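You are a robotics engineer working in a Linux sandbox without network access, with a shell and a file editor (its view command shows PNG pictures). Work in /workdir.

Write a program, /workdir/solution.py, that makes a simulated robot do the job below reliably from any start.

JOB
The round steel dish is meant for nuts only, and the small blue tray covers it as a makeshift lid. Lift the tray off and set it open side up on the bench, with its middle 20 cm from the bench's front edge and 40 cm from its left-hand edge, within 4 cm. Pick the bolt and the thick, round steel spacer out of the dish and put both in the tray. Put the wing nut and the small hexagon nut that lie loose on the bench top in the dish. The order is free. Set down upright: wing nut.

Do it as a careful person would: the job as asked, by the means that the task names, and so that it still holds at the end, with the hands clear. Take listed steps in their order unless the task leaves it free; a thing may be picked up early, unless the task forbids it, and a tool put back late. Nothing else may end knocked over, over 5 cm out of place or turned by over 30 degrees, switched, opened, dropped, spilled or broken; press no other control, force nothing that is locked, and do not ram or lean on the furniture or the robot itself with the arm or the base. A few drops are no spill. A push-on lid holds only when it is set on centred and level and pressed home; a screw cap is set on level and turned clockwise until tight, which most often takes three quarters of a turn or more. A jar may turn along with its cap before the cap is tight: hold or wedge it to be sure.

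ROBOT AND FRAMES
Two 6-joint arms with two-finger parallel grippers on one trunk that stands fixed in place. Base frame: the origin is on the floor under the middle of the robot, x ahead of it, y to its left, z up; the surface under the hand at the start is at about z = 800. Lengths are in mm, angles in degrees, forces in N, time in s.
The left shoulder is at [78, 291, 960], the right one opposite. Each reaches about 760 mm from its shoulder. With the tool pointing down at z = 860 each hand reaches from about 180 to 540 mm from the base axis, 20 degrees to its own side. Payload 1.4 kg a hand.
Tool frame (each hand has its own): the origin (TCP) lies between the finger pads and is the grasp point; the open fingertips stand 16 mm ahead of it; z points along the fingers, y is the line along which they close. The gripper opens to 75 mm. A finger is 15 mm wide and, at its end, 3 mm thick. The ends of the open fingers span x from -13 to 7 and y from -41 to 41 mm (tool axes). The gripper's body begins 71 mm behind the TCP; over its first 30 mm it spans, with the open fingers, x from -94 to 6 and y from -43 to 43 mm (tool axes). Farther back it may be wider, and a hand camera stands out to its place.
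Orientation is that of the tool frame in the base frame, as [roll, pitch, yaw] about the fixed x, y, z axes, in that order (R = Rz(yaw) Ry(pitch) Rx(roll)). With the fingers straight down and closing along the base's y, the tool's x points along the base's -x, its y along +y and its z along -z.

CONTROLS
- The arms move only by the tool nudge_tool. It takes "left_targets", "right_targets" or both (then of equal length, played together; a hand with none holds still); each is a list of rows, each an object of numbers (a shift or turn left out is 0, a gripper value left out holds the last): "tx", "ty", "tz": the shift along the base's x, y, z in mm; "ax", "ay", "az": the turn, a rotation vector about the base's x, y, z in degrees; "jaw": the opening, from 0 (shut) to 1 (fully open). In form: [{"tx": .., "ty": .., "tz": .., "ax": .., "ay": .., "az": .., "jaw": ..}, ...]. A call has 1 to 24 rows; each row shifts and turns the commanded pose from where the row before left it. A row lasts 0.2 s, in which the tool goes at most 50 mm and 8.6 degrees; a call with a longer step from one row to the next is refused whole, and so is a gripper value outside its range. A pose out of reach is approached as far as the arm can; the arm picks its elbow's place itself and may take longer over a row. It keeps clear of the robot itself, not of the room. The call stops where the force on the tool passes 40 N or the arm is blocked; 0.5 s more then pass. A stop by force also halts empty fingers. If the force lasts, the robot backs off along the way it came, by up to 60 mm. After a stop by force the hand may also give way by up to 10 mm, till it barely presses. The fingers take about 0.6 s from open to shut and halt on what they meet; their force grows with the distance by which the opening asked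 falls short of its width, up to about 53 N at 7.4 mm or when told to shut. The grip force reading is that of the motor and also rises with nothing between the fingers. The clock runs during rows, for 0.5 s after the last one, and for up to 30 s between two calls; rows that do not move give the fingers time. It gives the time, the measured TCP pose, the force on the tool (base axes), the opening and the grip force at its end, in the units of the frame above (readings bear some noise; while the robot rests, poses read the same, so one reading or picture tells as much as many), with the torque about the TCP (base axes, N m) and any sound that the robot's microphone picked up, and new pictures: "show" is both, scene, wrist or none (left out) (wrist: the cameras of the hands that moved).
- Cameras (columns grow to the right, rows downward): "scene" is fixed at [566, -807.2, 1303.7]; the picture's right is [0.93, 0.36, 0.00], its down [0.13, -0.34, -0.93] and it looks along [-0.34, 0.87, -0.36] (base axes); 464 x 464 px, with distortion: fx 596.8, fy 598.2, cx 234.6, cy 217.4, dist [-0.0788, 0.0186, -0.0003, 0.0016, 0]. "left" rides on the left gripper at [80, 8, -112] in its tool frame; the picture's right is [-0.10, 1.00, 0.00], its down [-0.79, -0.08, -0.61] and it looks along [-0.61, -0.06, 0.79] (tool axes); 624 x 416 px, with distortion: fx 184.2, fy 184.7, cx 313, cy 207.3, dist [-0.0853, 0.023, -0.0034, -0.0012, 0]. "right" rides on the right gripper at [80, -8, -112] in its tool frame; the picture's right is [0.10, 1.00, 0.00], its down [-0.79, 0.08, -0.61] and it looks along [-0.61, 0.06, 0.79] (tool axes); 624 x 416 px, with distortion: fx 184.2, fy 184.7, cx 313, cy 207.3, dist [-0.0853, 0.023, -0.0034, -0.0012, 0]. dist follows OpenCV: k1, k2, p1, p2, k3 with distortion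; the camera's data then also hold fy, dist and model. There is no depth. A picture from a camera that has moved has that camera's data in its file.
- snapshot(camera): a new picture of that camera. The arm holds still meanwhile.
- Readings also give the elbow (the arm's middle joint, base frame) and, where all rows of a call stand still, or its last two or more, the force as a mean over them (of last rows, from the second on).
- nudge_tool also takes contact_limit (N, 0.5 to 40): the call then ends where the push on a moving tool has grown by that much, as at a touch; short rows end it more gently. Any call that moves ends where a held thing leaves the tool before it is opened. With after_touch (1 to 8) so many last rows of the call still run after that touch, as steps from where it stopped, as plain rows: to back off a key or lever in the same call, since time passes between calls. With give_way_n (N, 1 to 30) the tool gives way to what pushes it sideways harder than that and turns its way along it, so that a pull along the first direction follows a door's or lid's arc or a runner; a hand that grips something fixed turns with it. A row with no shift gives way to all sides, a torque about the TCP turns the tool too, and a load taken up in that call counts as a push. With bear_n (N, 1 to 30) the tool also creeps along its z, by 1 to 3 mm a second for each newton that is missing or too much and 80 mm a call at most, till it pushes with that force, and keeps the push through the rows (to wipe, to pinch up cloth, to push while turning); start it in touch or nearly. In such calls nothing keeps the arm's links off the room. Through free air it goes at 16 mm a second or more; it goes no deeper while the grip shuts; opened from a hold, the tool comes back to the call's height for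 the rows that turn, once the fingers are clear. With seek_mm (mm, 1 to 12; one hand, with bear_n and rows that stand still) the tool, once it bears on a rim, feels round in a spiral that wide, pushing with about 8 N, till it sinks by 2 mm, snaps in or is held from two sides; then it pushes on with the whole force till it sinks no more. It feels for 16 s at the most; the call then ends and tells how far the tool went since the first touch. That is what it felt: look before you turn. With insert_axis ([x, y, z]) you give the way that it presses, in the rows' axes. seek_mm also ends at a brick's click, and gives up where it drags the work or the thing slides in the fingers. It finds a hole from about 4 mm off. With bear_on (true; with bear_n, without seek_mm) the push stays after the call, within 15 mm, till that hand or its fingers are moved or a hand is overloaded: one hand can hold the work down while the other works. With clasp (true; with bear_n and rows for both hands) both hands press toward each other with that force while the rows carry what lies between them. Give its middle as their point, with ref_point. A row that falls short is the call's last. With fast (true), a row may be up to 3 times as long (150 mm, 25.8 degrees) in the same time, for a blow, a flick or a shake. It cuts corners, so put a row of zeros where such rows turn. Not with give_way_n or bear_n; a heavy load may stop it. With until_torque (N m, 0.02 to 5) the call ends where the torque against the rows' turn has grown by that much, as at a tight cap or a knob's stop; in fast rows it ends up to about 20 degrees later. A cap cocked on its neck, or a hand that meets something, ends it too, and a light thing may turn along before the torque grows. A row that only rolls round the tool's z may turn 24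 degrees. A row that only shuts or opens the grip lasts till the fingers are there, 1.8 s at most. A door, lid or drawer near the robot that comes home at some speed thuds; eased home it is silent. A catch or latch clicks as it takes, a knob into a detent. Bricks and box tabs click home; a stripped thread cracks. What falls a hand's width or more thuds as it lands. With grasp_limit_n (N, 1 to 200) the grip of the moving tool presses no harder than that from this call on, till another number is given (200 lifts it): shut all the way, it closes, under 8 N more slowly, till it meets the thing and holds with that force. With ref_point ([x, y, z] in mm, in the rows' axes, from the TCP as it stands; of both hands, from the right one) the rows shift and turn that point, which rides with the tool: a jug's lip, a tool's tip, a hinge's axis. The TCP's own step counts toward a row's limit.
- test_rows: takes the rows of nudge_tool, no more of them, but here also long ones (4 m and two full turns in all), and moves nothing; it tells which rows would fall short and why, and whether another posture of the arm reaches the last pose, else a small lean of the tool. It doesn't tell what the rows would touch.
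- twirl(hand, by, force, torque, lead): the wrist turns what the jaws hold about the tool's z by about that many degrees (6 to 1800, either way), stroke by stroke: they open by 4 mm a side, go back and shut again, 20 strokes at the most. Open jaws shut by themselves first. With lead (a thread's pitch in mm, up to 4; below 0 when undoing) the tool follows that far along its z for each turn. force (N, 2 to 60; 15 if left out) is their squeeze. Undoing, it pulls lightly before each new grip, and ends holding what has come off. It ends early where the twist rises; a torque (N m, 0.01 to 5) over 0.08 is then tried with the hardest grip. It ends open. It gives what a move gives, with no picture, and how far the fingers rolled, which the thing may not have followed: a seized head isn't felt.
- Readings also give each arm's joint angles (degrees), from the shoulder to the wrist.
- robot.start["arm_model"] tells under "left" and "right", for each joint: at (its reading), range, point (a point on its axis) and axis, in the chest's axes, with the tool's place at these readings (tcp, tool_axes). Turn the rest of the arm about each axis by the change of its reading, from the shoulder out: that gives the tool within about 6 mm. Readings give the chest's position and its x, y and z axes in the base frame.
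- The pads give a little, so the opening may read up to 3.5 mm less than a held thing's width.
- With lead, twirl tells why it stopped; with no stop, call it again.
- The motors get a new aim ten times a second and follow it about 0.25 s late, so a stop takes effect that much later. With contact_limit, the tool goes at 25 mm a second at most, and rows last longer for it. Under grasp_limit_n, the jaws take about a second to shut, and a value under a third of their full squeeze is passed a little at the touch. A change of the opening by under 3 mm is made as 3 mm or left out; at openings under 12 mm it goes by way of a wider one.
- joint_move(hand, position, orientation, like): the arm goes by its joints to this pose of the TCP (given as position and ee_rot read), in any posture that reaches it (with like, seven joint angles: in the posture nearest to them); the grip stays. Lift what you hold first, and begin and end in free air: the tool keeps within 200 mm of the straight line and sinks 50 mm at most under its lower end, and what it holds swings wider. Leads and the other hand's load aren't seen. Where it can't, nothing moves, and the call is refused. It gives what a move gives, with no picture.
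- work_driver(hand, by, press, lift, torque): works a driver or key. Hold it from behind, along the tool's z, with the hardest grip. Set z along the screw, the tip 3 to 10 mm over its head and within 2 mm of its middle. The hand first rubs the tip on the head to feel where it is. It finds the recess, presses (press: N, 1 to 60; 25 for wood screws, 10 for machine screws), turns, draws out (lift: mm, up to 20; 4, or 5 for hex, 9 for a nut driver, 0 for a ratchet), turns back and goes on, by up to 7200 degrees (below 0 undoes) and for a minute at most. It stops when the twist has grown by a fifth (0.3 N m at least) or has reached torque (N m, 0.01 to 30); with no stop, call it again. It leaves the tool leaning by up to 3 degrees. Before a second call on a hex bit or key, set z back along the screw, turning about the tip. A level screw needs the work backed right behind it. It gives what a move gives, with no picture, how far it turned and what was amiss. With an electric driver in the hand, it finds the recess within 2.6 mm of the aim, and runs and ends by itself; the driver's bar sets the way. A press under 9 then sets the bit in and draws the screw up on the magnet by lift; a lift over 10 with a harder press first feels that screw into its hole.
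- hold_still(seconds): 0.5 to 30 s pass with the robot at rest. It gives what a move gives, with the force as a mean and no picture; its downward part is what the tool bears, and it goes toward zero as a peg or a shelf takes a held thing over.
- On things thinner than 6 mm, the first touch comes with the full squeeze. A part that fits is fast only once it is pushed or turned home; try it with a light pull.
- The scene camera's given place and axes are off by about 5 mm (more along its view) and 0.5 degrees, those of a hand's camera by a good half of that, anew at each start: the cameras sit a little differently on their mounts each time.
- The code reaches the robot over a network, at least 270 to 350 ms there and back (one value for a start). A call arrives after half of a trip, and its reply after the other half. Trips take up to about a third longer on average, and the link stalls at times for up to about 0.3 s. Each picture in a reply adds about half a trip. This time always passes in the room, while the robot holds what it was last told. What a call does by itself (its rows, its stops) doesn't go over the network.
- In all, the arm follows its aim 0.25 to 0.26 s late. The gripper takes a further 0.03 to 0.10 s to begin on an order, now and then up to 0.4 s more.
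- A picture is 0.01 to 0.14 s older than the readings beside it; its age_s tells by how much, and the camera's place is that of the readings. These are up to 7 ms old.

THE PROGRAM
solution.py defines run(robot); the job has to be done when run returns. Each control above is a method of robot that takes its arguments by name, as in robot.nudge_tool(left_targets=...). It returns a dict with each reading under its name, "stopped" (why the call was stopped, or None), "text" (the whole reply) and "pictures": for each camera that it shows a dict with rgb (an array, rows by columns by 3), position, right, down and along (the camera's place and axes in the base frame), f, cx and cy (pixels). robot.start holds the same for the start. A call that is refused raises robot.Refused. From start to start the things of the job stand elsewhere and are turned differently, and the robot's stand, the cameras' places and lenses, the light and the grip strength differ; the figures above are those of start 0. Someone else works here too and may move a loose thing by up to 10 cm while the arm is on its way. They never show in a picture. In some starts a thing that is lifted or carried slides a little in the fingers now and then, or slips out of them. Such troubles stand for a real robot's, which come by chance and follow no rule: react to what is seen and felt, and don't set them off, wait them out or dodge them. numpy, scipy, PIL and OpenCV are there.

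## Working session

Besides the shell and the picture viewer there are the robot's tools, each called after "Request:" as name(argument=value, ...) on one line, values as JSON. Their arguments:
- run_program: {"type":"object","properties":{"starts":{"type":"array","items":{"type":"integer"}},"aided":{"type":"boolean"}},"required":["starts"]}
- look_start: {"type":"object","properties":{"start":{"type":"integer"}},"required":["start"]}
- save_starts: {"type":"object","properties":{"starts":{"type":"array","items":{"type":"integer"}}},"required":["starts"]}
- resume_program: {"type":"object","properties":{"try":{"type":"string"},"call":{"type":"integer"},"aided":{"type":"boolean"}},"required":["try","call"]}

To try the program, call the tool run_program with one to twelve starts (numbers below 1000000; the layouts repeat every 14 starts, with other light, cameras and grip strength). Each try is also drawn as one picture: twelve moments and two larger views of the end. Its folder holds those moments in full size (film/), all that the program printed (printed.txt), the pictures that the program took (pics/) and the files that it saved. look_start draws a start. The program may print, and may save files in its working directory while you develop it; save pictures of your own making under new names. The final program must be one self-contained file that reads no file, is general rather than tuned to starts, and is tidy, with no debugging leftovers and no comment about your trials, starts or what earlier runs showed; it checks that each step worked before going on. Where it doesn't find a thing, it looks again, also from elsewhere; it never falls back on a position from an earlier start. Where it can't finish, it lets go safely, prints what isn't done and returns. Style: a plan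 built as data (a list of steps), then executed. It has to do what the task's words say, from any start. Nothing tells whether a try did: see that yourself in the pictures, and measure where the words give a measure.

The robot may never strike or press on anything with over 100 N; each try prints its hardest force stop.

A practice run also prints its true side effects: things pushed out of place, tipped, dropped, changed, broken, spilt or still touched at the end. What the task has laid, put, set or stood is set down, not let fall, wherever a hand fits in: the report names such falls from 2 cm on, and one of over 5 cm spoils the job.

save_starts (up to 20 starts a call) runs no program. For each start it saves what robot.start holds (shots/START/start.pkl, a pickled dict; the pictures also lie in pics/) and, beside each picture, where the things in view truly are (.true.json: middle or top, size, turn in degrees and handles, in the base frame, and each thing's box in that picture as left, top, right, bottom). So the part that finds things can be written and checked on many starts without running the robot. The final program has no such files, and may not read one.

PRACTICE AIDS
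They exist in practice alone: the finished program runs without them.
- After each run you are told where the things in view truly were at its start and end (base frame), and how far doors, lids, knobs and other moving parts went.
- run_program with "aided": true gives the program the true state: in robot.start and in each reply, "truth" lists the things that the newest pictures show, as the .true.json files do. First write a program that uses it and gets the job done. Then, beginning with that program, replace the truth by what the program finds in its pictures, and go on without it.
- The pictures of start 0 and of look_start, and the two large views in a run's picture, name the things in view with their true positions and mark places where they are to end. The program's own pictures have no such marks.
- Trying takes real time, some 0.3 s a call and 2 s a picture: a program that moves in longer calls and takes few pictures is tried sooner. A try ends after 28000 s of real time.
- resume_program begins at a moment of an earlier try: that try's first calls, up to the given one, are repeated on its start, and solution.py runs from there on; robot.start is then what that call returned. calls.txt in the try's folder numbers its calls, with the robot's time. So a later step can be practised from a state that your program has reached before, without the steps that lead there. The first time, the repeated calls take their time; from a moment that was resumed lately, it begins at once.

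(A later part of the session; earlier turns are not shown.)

View /workdir/view/m0.png

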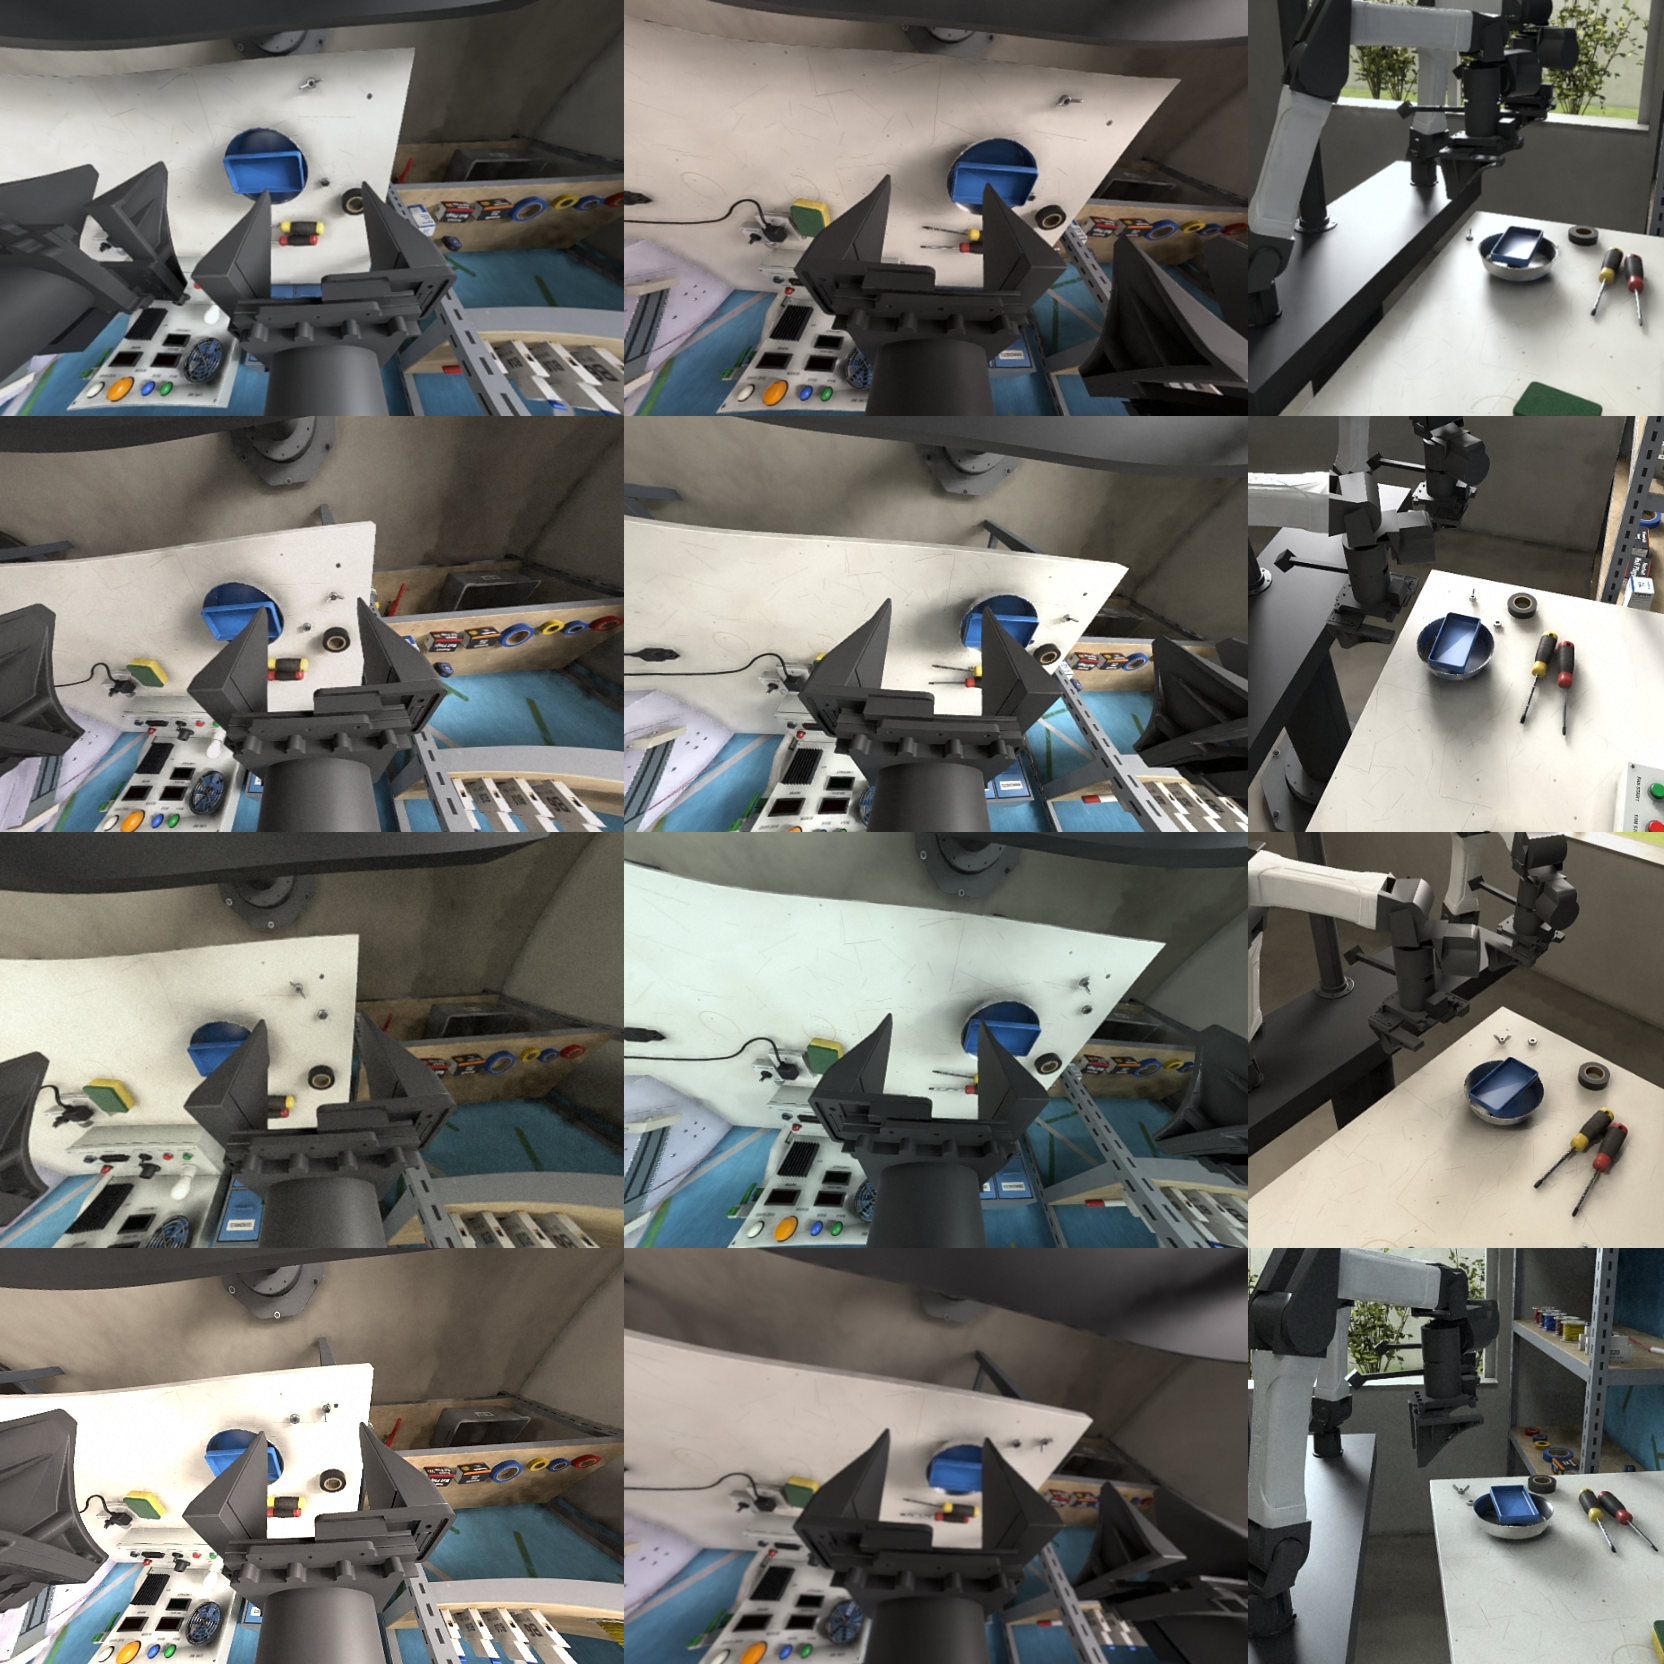

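View /workdir/view/m4.png

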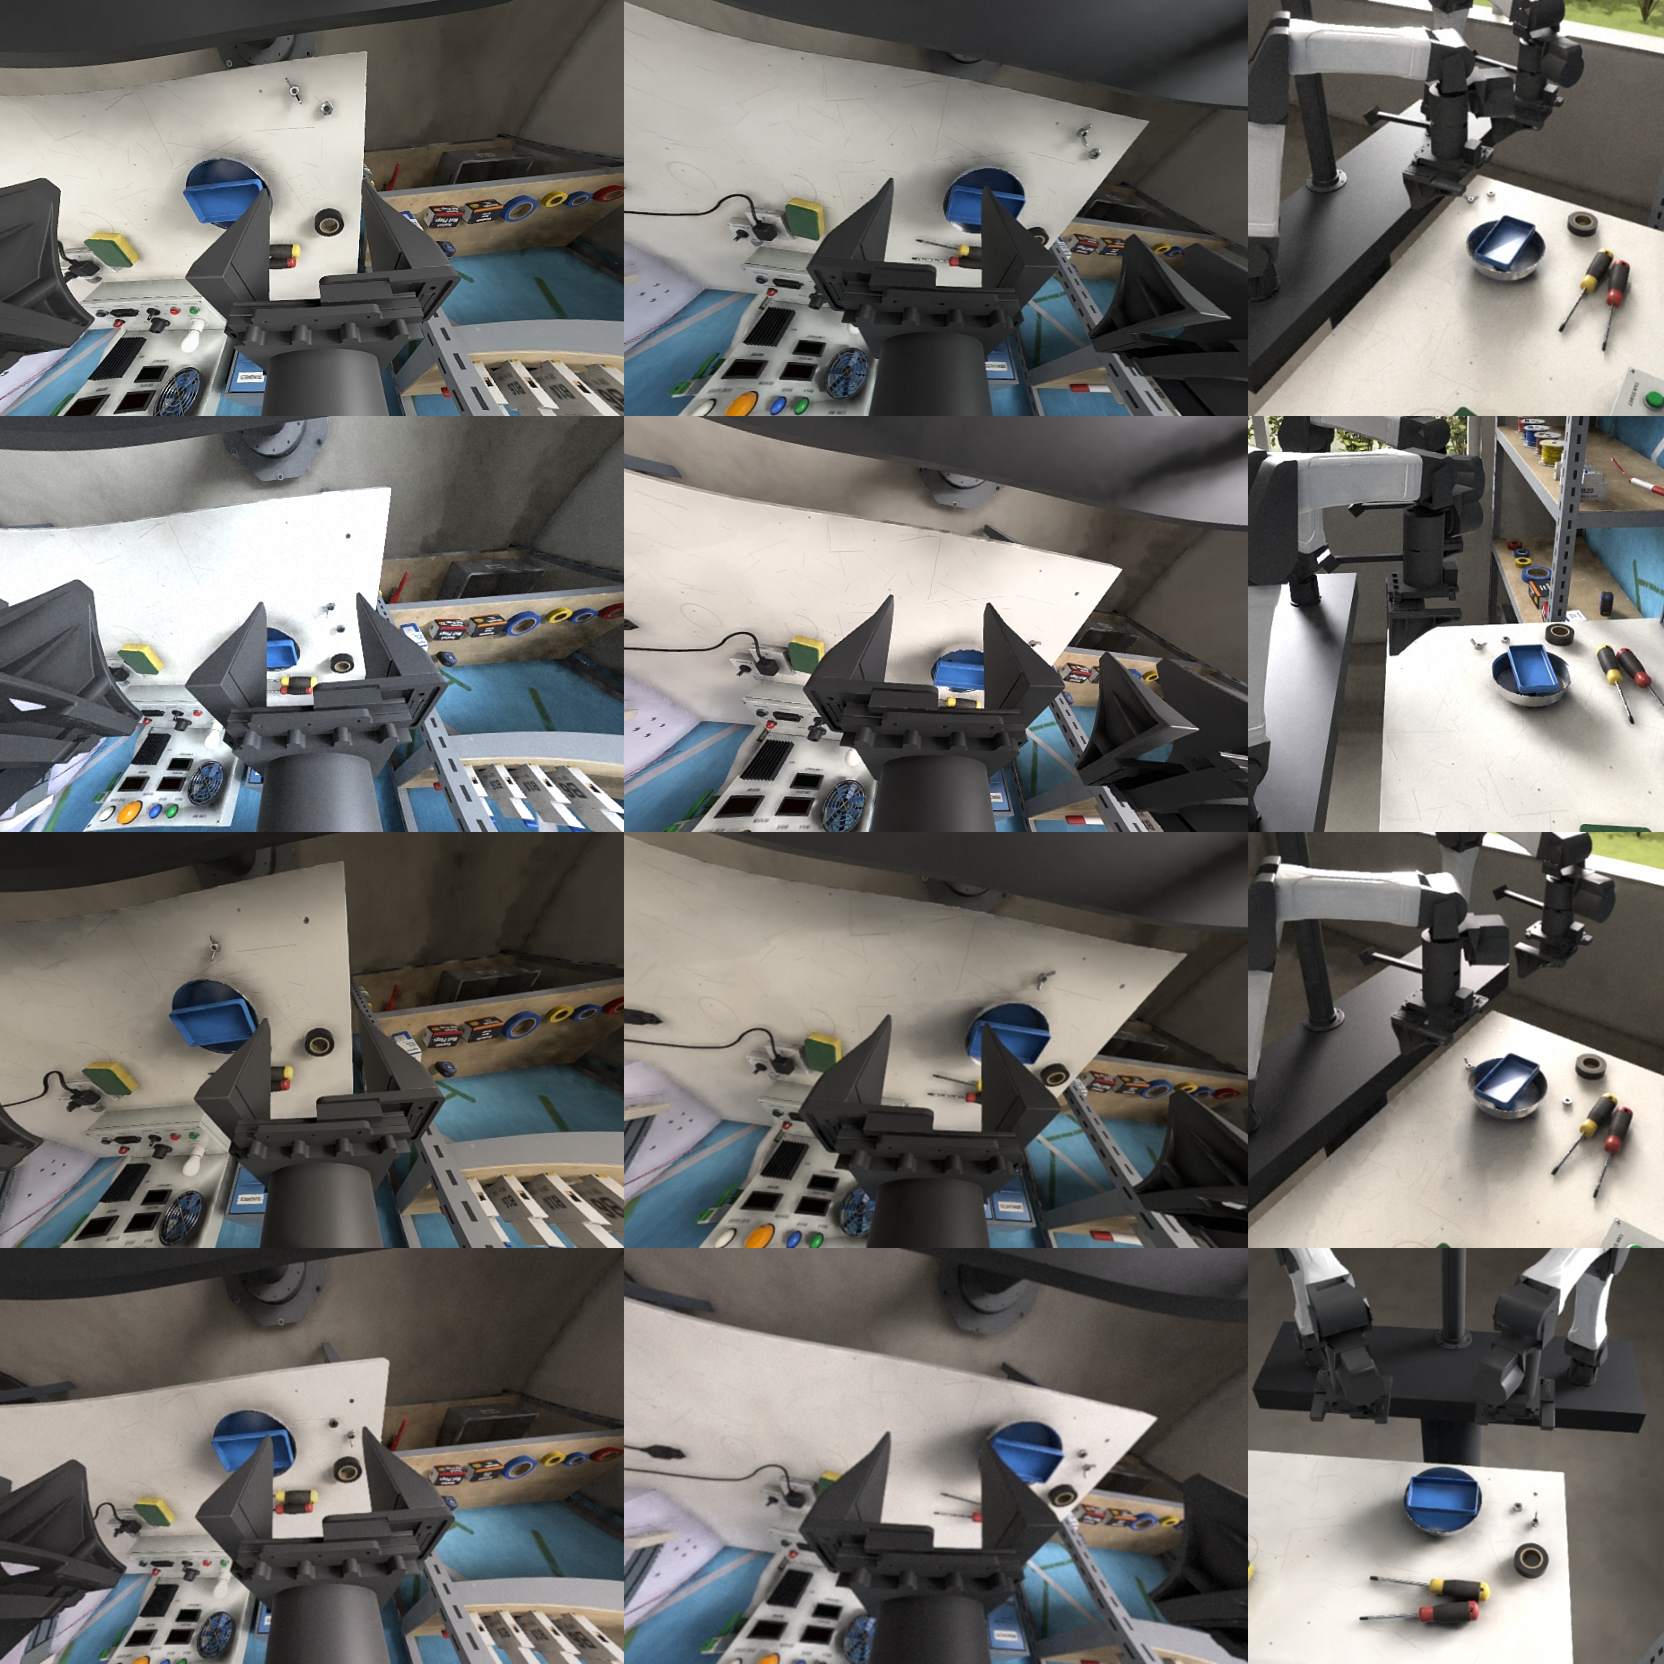

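View /workdir/view/m8.png

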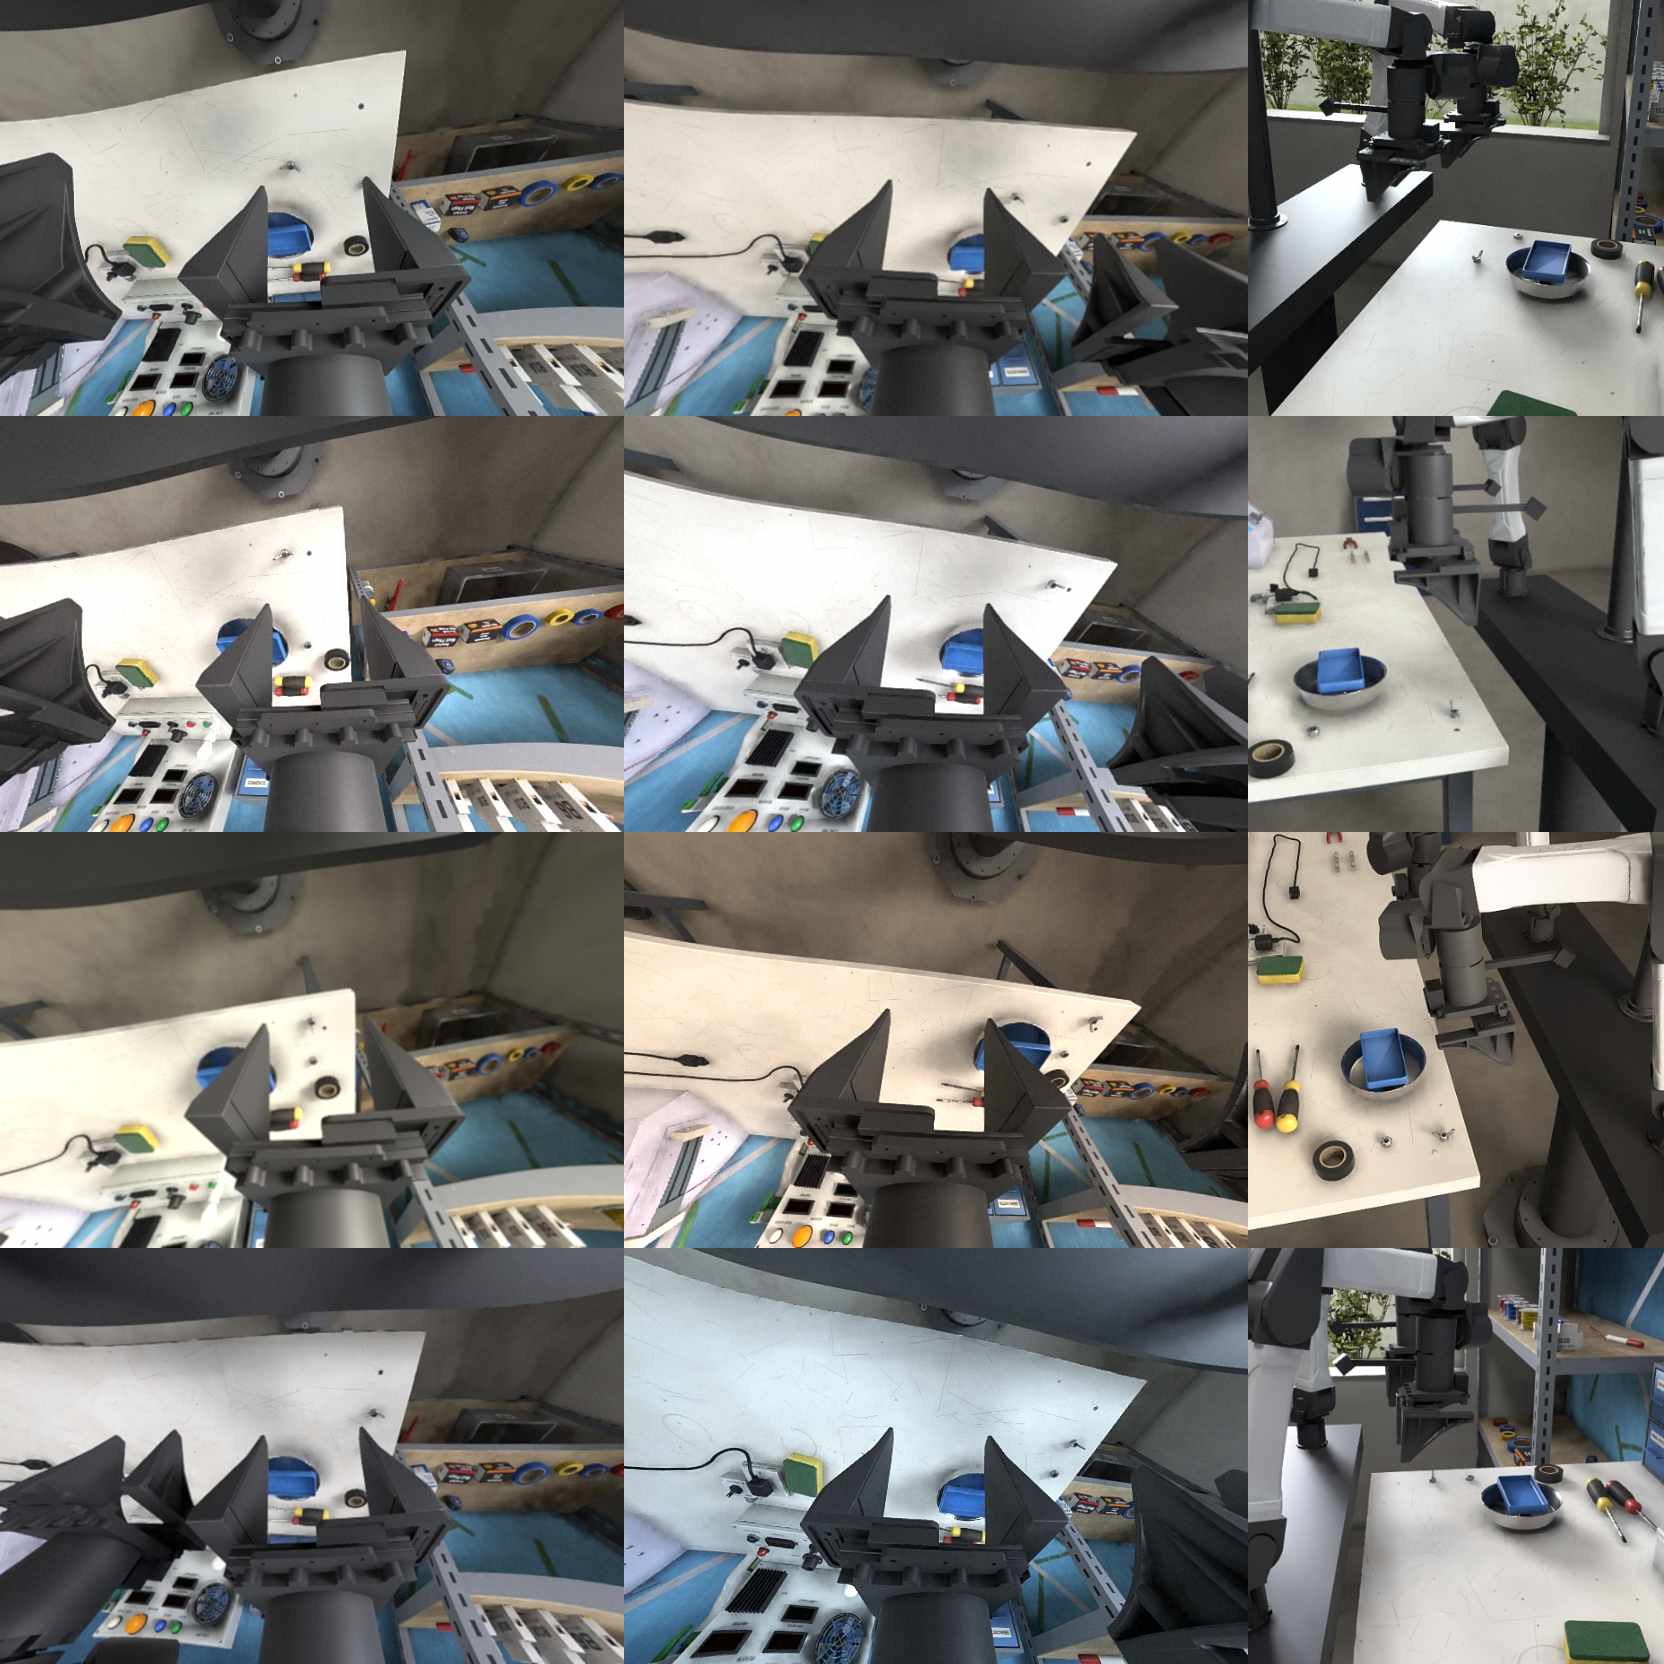

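```bash
cd /workdir; mkdir -p dev; cat > dev/cam.py <<'E'
import numpy as np, cv2
from scipy.spatial.transform import Rotation as Rot
def KD(p):
    return np.array([[p['f'],0,p['cx']],[0,p['fy'],p['cy']],[0,0,1.]]), np.array(p['dist'],float)
def pose(p):
    R=np.array([p['right'],p['down'],p['along']]).T
    u,_,v=np.linalg.svd(R)
    return u@v, np.array(p['position'],float)
def proj(p,X,R=None,t=None):
    if R is None: R,t=pose(p)
    Xc=(np.atleast_2d(X)-t)@R
    x,y=Xc[:,0]/Xc[:,2],Xc[:,1]/Xc[:,2]
    k1,k2,p1,p2,k3=p['dist']
    r2=x*x+y*y; g=1+k1*r2+k2*r2*r2+k3*r2**3
    xd=x*g+2*p1*x*y+p2*(r2+2*x*x); yd=y*g+p1*(r2+2*y*y)+2*p2*x*y
    return np.c_[p['f']*xd+p['cx'],p['fy']*yd+p['cy']]
E
cat > dev/chk0.py <<'E'
import pickle,json,sys,numpy as np,cv2
sys.path.insert(0,'dev')
from cam import *
rows=[]
for s in [0,1,2,7]:
    d=pickle.load(open(f'shots/{s}/start.pkl','rb'))
    ims=[]
    for c in ['left','right']:
        p=d['pictures'][c]; im=p['rgb'][:,:,::-1].copy()
        th=json.load(open(f'shots/{s}/pics/000_{c}.true.json'))['things']
        for t in th:
            if t['name']=='workbench top':
                fx,ly=t['top'][0]-260,t['top'][1]+300
                P=[[fx,ly-i,800] for i in range(0,800,10)]+[[fx+i,ly,800] for i in range(0,600,10)]
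                for u in proj(p,np.array(P)): cv2.circle(im,tuple(np.round(u).astype(int)),1,(0,0,255),-1)
            if 'centre' in t:
                u=proj(p,np.array(t['centre']))[0]; cv2.drawMarker(im,tuple(np.round(u).astype(int)),(0,255,0),cv2.MARKER_CROSS,7)
        ims.append(im)
    rows.append(np.hstack(ims))
cv2.imwrite('view/a.png',np.vstack(rows))
for s in range(20):
    d=pickle.load(open(f'shots/{s}/start.pkl','rb'))
    p=d['pictures']['left'];q=d['pictures']['right']; print(s,p['f'],p['cx'],p['cy'],p['dist'],q['f'],q['cx'],d['pictures']['scene']['f'],d['pictures']['scene']['rgb'].shape)
    for c in ['left','right']:
        Rt=Rot.from_euler('xyz',d[c+'_ee_rot'],degrees=True).as_matrix(); R,t=pose(d['pictures'][c])
        if s<3: print('    ',c,np.round(Rt.T@(t-d[c+'_position']),1),np.round(Rt.T@R,3).T.tolist())
E
python3 dev/chk0.py
```

```text
0 184.2 313.0 207.3 [-0.0853  0.023  -0.0034 -0.0012  0.    ] 184.2 313.0 596.8 (464, 464, 3)
     left [  79.8    7.3 -111.8] [[-0.099, 0.995, -0.001], [-0.788, -0.078, -0.611], [-0.608, -0.06, 0.791]]
     right [  79.7   -7.5 -111.8] [[0.096, 0.995, -0.0], [-0.788, 0.076, -0.611], [-0.609, 0.059, 0.791]]
1 184.2 313.0 207.3 [-0.0853  0.023  -0.0034 -0.0012  0.    ] 184.2 313.0 596.8 (464, 464, 3)
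     left [  80.6    8.7 -111.4] [[-0.099, 0.995, 0.0], [-0.787, -0.078, -0.613], [-0.61, -0.061, 0.79]]
     right [  80.4   -8.2 -112.1] [[0.095, 0.995, -0.001], [-0.788, 0.075, -0.612], [-0.609, 0.059, 0.791]]
2 184.2 313.0 207.3 [-0.0853  0.023  -0.0034 -0.0012  0.    ] 184.2 313.0 596.8 (464, 464, 3)
     left [  80.6    7.4 -111.5] [[-0.097, 0.995, -0.0], [-0.788, -0.077, -0.611], [-0.608, -0.059, 0.791]]
     right [  79.4   -8.  -111.7] [[0.098, 0.995, -0.001], [-0.788, 0.077, -0.611], [-0.608, 0.061, 0.792]]
3 184.2 313.0 207.3 [-0.0853  0.023  -0.0034 -0.0012  0.    ] 184.2 313.0 596.8 (464, 464, 3)
4 184.2 313.0 207.3 [-0.0853  0.023  -0.0034 -0.0012  0.    ] 184.2 313.0 596.8 (464, 464, 3)
5 184.2 313.0 207.3 [-0.0853  0.023  -0.0034 -0.0012  0.    ] 184.2 313.0 596.8 (464, 464, 3)
6 184.2 313.0 207.3 [-0.0853  0.023  -0.0034 -0.0012  0.    ] 184.2 313.0 596.8 (464, 464, 3)
7 184.2 313.0 207.3 [-0.0853  0.023  -0.0034 -0.0012  0.    ] 184.2 313.0 596.8 (464, 464, 3)
8 184.2 313.0 207.3 [-0.0853  0.023  -0.0034 -0.0012  0.    ] 184.2 313.0 596.8 (464, 464, 3)
9 184.2 313.0 207.3 [-0.0853  0.023  -0.0034 -0.0012  0.    ] 184.2 313.0 573.3 (464, 464, 3)
10 184.2 313.0 207.3 [-0.0853  0.023  -0.0034 -0.0012  0.    ] 184.2 313.0 596.8 (464, 464, 3)
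11 184.2 313.0 207.3 [-0.0853  0.023  -0.0034 -0.0012  0.    ] 184.2 313.0 596.8 (464, 464, 3)
12 184.2 313.0 207.3 [-0.0853  0.023  -0.0034 -0.0012  0.    ] 184.2 313.0 596.8 (464, 464, 3)
13 184.2 313.0 207.3 [-0.0853  0.023  -0.0034 -0.0012  0.    ] 184.2 313.0 589.1 (464, 464, 3)
14 184.2 313.0 207.3 [-0.0853  0.023  -0.0034 -0.0012  0.    ] 184.2 313.0 596.8 (464, 464, 3)
15 184.2 313.0 207.3 [-0.0853  0.023  -0.0034 -0.0012  0.    ] 184.2 313.0 596.8 (464, 464, 3)
16 184.2 313.0 207.3 [-0.0853  0.023  -0.0034 -0.0012  0.    ] 184.2 313.0 596.8 (464, 464, 3)
17 184.2 313.0 207.3 [-0.0853  0.023  -0.0034 -0.0012  0.    ] 184.2 313.0 596.8 (464, 464, 3)
18 184.2 313.0 207.3 [-0.0853  0.023  -0.0034 -0.0012  0.    ] 184.2 313.0 596.8 (464, 464, 3)
19 184.2 313.0 207.3 [-0.0853  0.023  -0.0034 -0.0012  0.    ] 184.2 313.0 596.8 (464, 464, 3)
```

View /workdir/view/a.png

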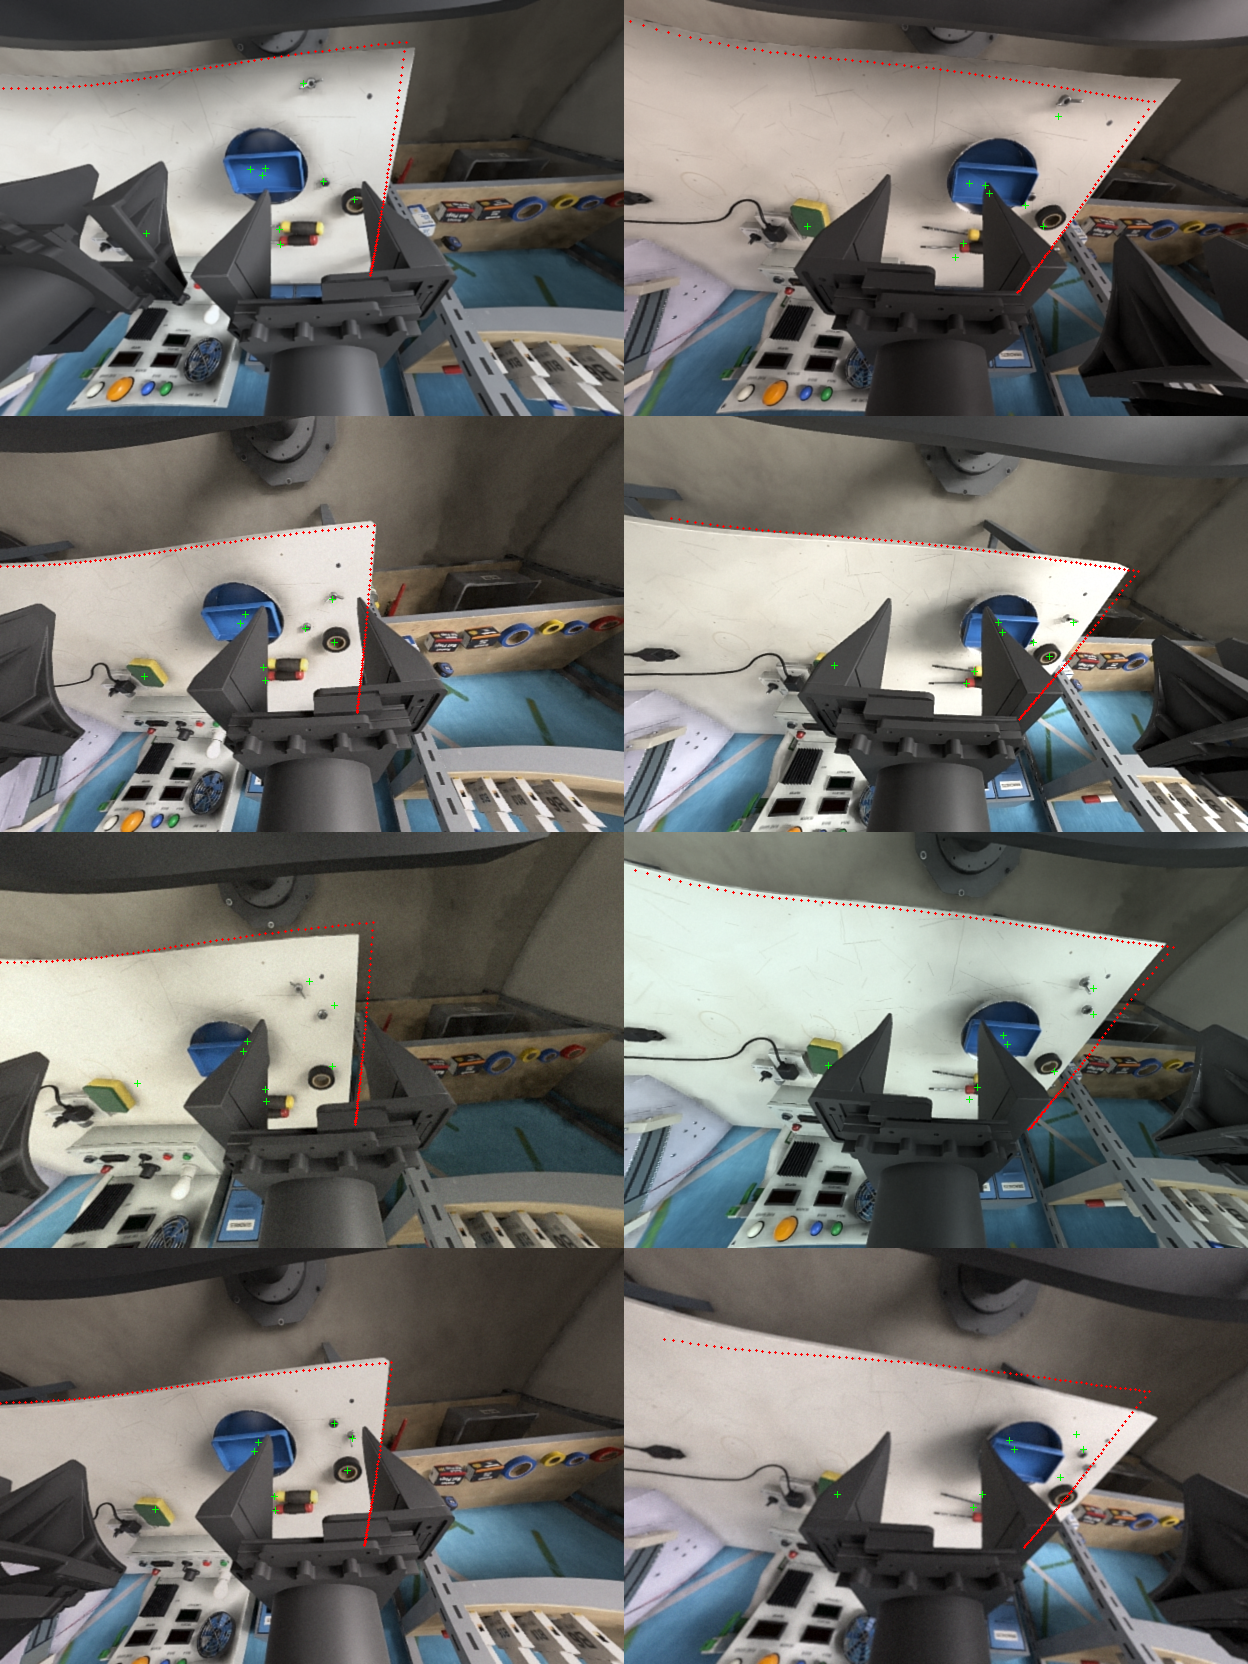

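```bash
cd /workdir; cat > dev/rec_head.py <<'E'
import numpy as np, pickle, time
from scipy.spatial.transform import Rotation as Rot
LOG=[]
DOWN=Rot.from_euler('xyz',[180,0,180],degrees=True)
def ori(yaw=0,pitch=0,roll=0):
    return Rot.from_euler('z',yaw,degrees=True)*Rot.from_euler('y',pitch,degrees=True)*Rot.from_euler('x',roll,degrees=True)*DOWN
class Rig:
    def __init__(s,robot):
        s.r=robot; s.last=robot.start
        s.cmd={h:(np.array(robot.start[h+'_position']),Rot.from_euler('xyz',robot.start[h+'_ee_rot'],degrees=True)) for h in('left','right')}
        LOG.append(('start',{},robot.start))
    def call(s,name,**kw):
        r=getattr(s.r,name)(**kw); LOG.append((name,dict(kw,cmd={h:(p.copy(),R.as_matrix()) for h,(p,R) in s.cmd.items()}),r))
        if 'left_position' in r: s.last=r
        return r
    def go(s,show=None,step=40,still=2,jaw=None,extra={},**tg):
        n=1
        D={}
        for h,(p,R) in tg.items():
            p0,R0=s.cmd[h]; d=np.array(p,float)-p0; w=(R*R0.inv()).as_rotvec(degrees=True); D[h]=(d,w)
            n=max(n,int(np.ceil(np.linalg.norm(d)/step)),int(np.ceil(np.linalg.norm(w)/8)))
            s.cmd[h]=(np.array(p,float),R)
        n=min(n,24-still)
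        kw={}
        for h,(d,w) in D.items():
            row=dict(zip(['tx','ty','tz','ax','ay','az'],map(float,np.r_[d,w]/n)))
            if jaw is not None: row['jaw']=jaw
            kw[h+'_targets']=[row]*n+[{'tx':0.0}]*still
        if show: kw['show']=show
        r=s.call('nudge_tool',**kw,**extra)
        for h in tg:
            p,R=s.cmd[h]
            print(h,'cmd',np.round(p,1),'err',np.round(np.array(r[h+'_position'])-p,1),'rot',np.round((Rot.from_euler('xyz',r[h+'_ee_rot'],degrees=True)*R.inv()).as_rotvec(degrees=True),1),'F',r[h+'_contact_force'],'gap',r[h+'_finger_gap'],r[h+'_gripper_force'],'q',r[h+'_joint angles'],r['stopped'],'t',r['time_s'])
        return r
def save():
    pickle.dump(LOG,open('log.pkl','wb'))
def truth(r,name,key='centre'):
    for t in r['truth'] if isinstance(r['truth'],list) else r['truth']['things']:
        if t['name']==name and key in t: return t
E
cat dev/rec_head.py > solution.py; cat >> solution.py <<'E'
def run(robot):
    g=Rig(robot)
    try:
        print(str(robot.start['truth'])[:300])
        d=np.array(truth(robot.start,'fuse tray')['centre'])
        w=np.array(truth(robot.start,'wing nut')['centre'])
        n=np.array(truth(robot.start,'nut')['centre'])
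        g.go(right=([280,-300,1000],ori()))
        P=[([330,120,1000],ori()),([400,120,1000],ori()),([400,40,1000],ori()),([330,40,1000],ori()),([330,120,1000],ori()),
           ([330,120,1000],ori(30)),([330,120,1000],ori(-30)),([330,120,1000],ori(-70)),([330,120,1000],ori(0,15)),([330,120,1000],ori(0,-15)),([330,120,1000],ori(0,0,15)),([330,120,1000],ori(0,0,-15)),
           ([330,120,1000],ori()),
           ([d[0],d[1],930],ori()),([d[0],d[1],930],ori(-45)),([d[0],d[1],930],ori(-90)),([d[0],d[1],930],ori(45)),([d[0],d[1]-160,930],ori(-20)),([d[0],d[1]-160,860],ori(-20)),([d[0],d[1]-160,930],ori(-20)),
           ([w[0],w[1],930],ori()),([w[0],w[1],870],ori()),([n[0],n[1],870],ori()),([n[0],n[1],850],ori(30)),([n[0],n[1],930],ori()),([330,120,1000],ori())]
        for p in P:
            r=g.go(left=p,show='wrist')
        print(r['text'])
        r=g.call('test_rows',left_targets=[{'tx':100,'tz':-150},{'tx':100},{'tx':50},{'tx':50},{'tx':50}])
        print(r)
    finally:
        save()
E
```

```text
(no output)
```

Request:
run_program(starts=[2], aided=true)

```text
start 2: the program ran to its end; ended at 60 s after 28 calls; force stops 0; side effects: none; picture: runs/002_start2/film.png
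truly, at the start (base frame, mm): fuse tray middle [424.0, 20.0, 850.0], turned -90.0 degrees; workbench top top [500.0, -40.0, 800.0], turned -90.0 degrees; fuse tray top [424.0, 20.0, 845.0], turned -90.0 degrees; wing nut middle [316.0, 159.0, 810.0], turned 37.0 degrees; nut dish top [424.0, 20.0, 814.0], turned -90.0 degrees; nut middle [368.0, 199.0, 804.0], turned 146.0 degrees; steel parts dish middle [424.0, 20.0, 821.0], turned -90.0 degrees; insulating tape middle [524.0, 190.0, 809.0], turned -90.0 degrees; flat screwdriver middle [589.0, 10.0, 815.0], turned -94.0 degrees; sponge middle [550.0, -350.0, 816.0]; cross screwdriver middle [644.0, 0.0, 815.0], turned -82.0 degrees
truly, at the end (base frame, mm): fuse tray middle [420.0, 21.0, 850.0], turned -93.0 degrees; workbench top top [500.0, -40.0, 800.0], turned -90.0 degrees; fuse tray top [420.0, 21.0, 845.0], turned -93.0 degrees; wing nut middle [316.0, 159.0, 810.0], turned 37.0 degrees; nut dish top [424.0, 20.0, 814.0], turned -90.0 degrees; nut middle [368.0, 199.0, 804.0], turned 146.0 degrees; insulating tape middle [524.0, 190.0, 809.0], turned -90.0 degrees; steel parts dish middle [424.0, 20.0, 821.0], turned -90.0 degrees; sponge middle [550.0, -350.0, 816.0]; mains lead plug middle [583.0, -450.0, 825.0], turned -90.0 degrees; flat screwdriver middle [589.0, 10.0, 815.0], turned -94.0 degrees; bench socket knob middle [620.0, -525.0, 832.0], turned to 45.0 degrees (shut -45.0, open 45.0); fourth spare breaker switch middle [703.0, 420.0, 1102.0], turned to -0.0 degrees (shut 0.0, open 76.0)
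truly, parts that move: bench socket knob turns from -45 (shut) to 45 (open) degrees: 45 at the start, 45 to 45 on the way, 45 at the end; third spare breaker switch turns from 0 (shut) to 76 (open) degrees: -0 at the start, -0 to -0 on the way, -0 at the end; fourth spare breaker switch turns from 0 (shut) to 76 (open) degrees: -0 at the start, -0 to -0 on the way, -0 at the end
 0.0, 0.0], [0.0, 1.0, 0.0], [0.0, 0.0, 1.0]]
{'stopped': None, 'text': 'left hand would fall short: row 4, 5 (row 4: joint 4 at its end (1 is at the shoulder); short by 49.0 mm and 0.0 degrees; no clear posture reaches the last pose from here; it does with the tool turned by [-2.0, -30.0, -2.0] degrees about the base axes)', 'left hand would fall short': 'row 4, 5 (row 4: joint 4 at its end (1 is at the shoulder); short by 49.0 mm and 0.0 degrees; no clear posture reaches the last pose from here; it does with the tool turned by [-2.0, -30.0, -2.0] degrees about the base axes)', 'truth': [{'name': 'fuse tray', 'centre': [420.0, 21.0, 850.0], 'size': [130.0, 70.0, 16.0], 'yaw': -93.0, 'tilt': 0, 'foot_top_z': [842.0, 858.0]}, {'name': 'workbench top', 'top': [500.0, -40.0, 800.0], 'size': [540.0, 440.0], 'yaw': -90.0}, {'name': 'fuse tray', 'top': [420.0, 21.0, 845.0], 'size': [120.0, 60.0], 'yaw': -93.0}, {'name': 'wing nut', 'centre': [316.0, 159.0, 810.0], 'size': [38.0, 12.0, 19.0], 'yaw': 37.0, 'tilt': 0, 'foot_top_z': [800.0, 819.0]}, {'name': 'nut dish', 'top': [424.0, 20.0, 814.0], 'size': [94.0, 94.0], 'yaw': -90.0}, {'name': 'nut', 'centre': [368.0, 199.0, 804.0], 'size': [19.0, 16.0, 8.0], 'yaw': 146.0, 'tilt': 0, 'foot_top_z': [800.0, 808.0]}, {'name': 'insulating tape', 'centre': [524.0, 190.0, 809.0], 'size': [62.0, 62.0, 19.0], 'yaw': -90.0, 'tilt': 0, 'foot_top_z': [800.0, 819.0]},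 {'name': 'steel parts dish', 'centre': [424.0, 20.0, 821.0], 'size': [150.0, 146.0, 42.0], 'yaw': -90.0, 'tilt': 0, 'foot_top_z': [800.0, 842.0]}, {'name': 'sponge', 'centre': [550.0, -350.0, 816.0], 'corners': [[599.0, -328.0, 803.0], [511.0, -313.0, 803.0], [501.0, -372.0, 817.0], [589.0, -387.0, 829.0]], 'top_z': 832.0}, {'name': 'mains lead plug', 'centre': [583.0, -450.0, 825.0], 'size': [36.0, 54.0, 45.0], 'yaw': -90.0, 'tilt': 0, 'foot_top_z': [802.0, 847.0]}, {'name': 'flat screwdriver', 'centre': [589.0, 10.0, 815.0], 'size': [214.0, 34.0, 31.0], 'yaw': -94.0, 'tilt': 0, 'foot_top_z': [800.0, 831.0], 'handles': [[593.0, 70.0, 815.0]]}, {'name': 'bench socket knob', 'centre': [620.0, -525.0, 832.0], 'handles': [[620.0, -525.0, 838.0]], 'moves': 'turns', 'axis': [0.0, 0.0, -1.0], 'pivot': [620.0, -525.0, 824.0], 'now': 45.0, 'shut_open': [-45.0, 45.0]}, {'name': 'fourth spare breaker switch', 'centre': [703.0, 420.0, 1102.0], 'moves': 'turns', 'axis': [0.0, 1.0, 0.0], 'pivot': [710.0, 420.0, 1093.0], 'now': -0.0, 'shut_open': [0.0, 76.0]}], 'pictures': {}}
```

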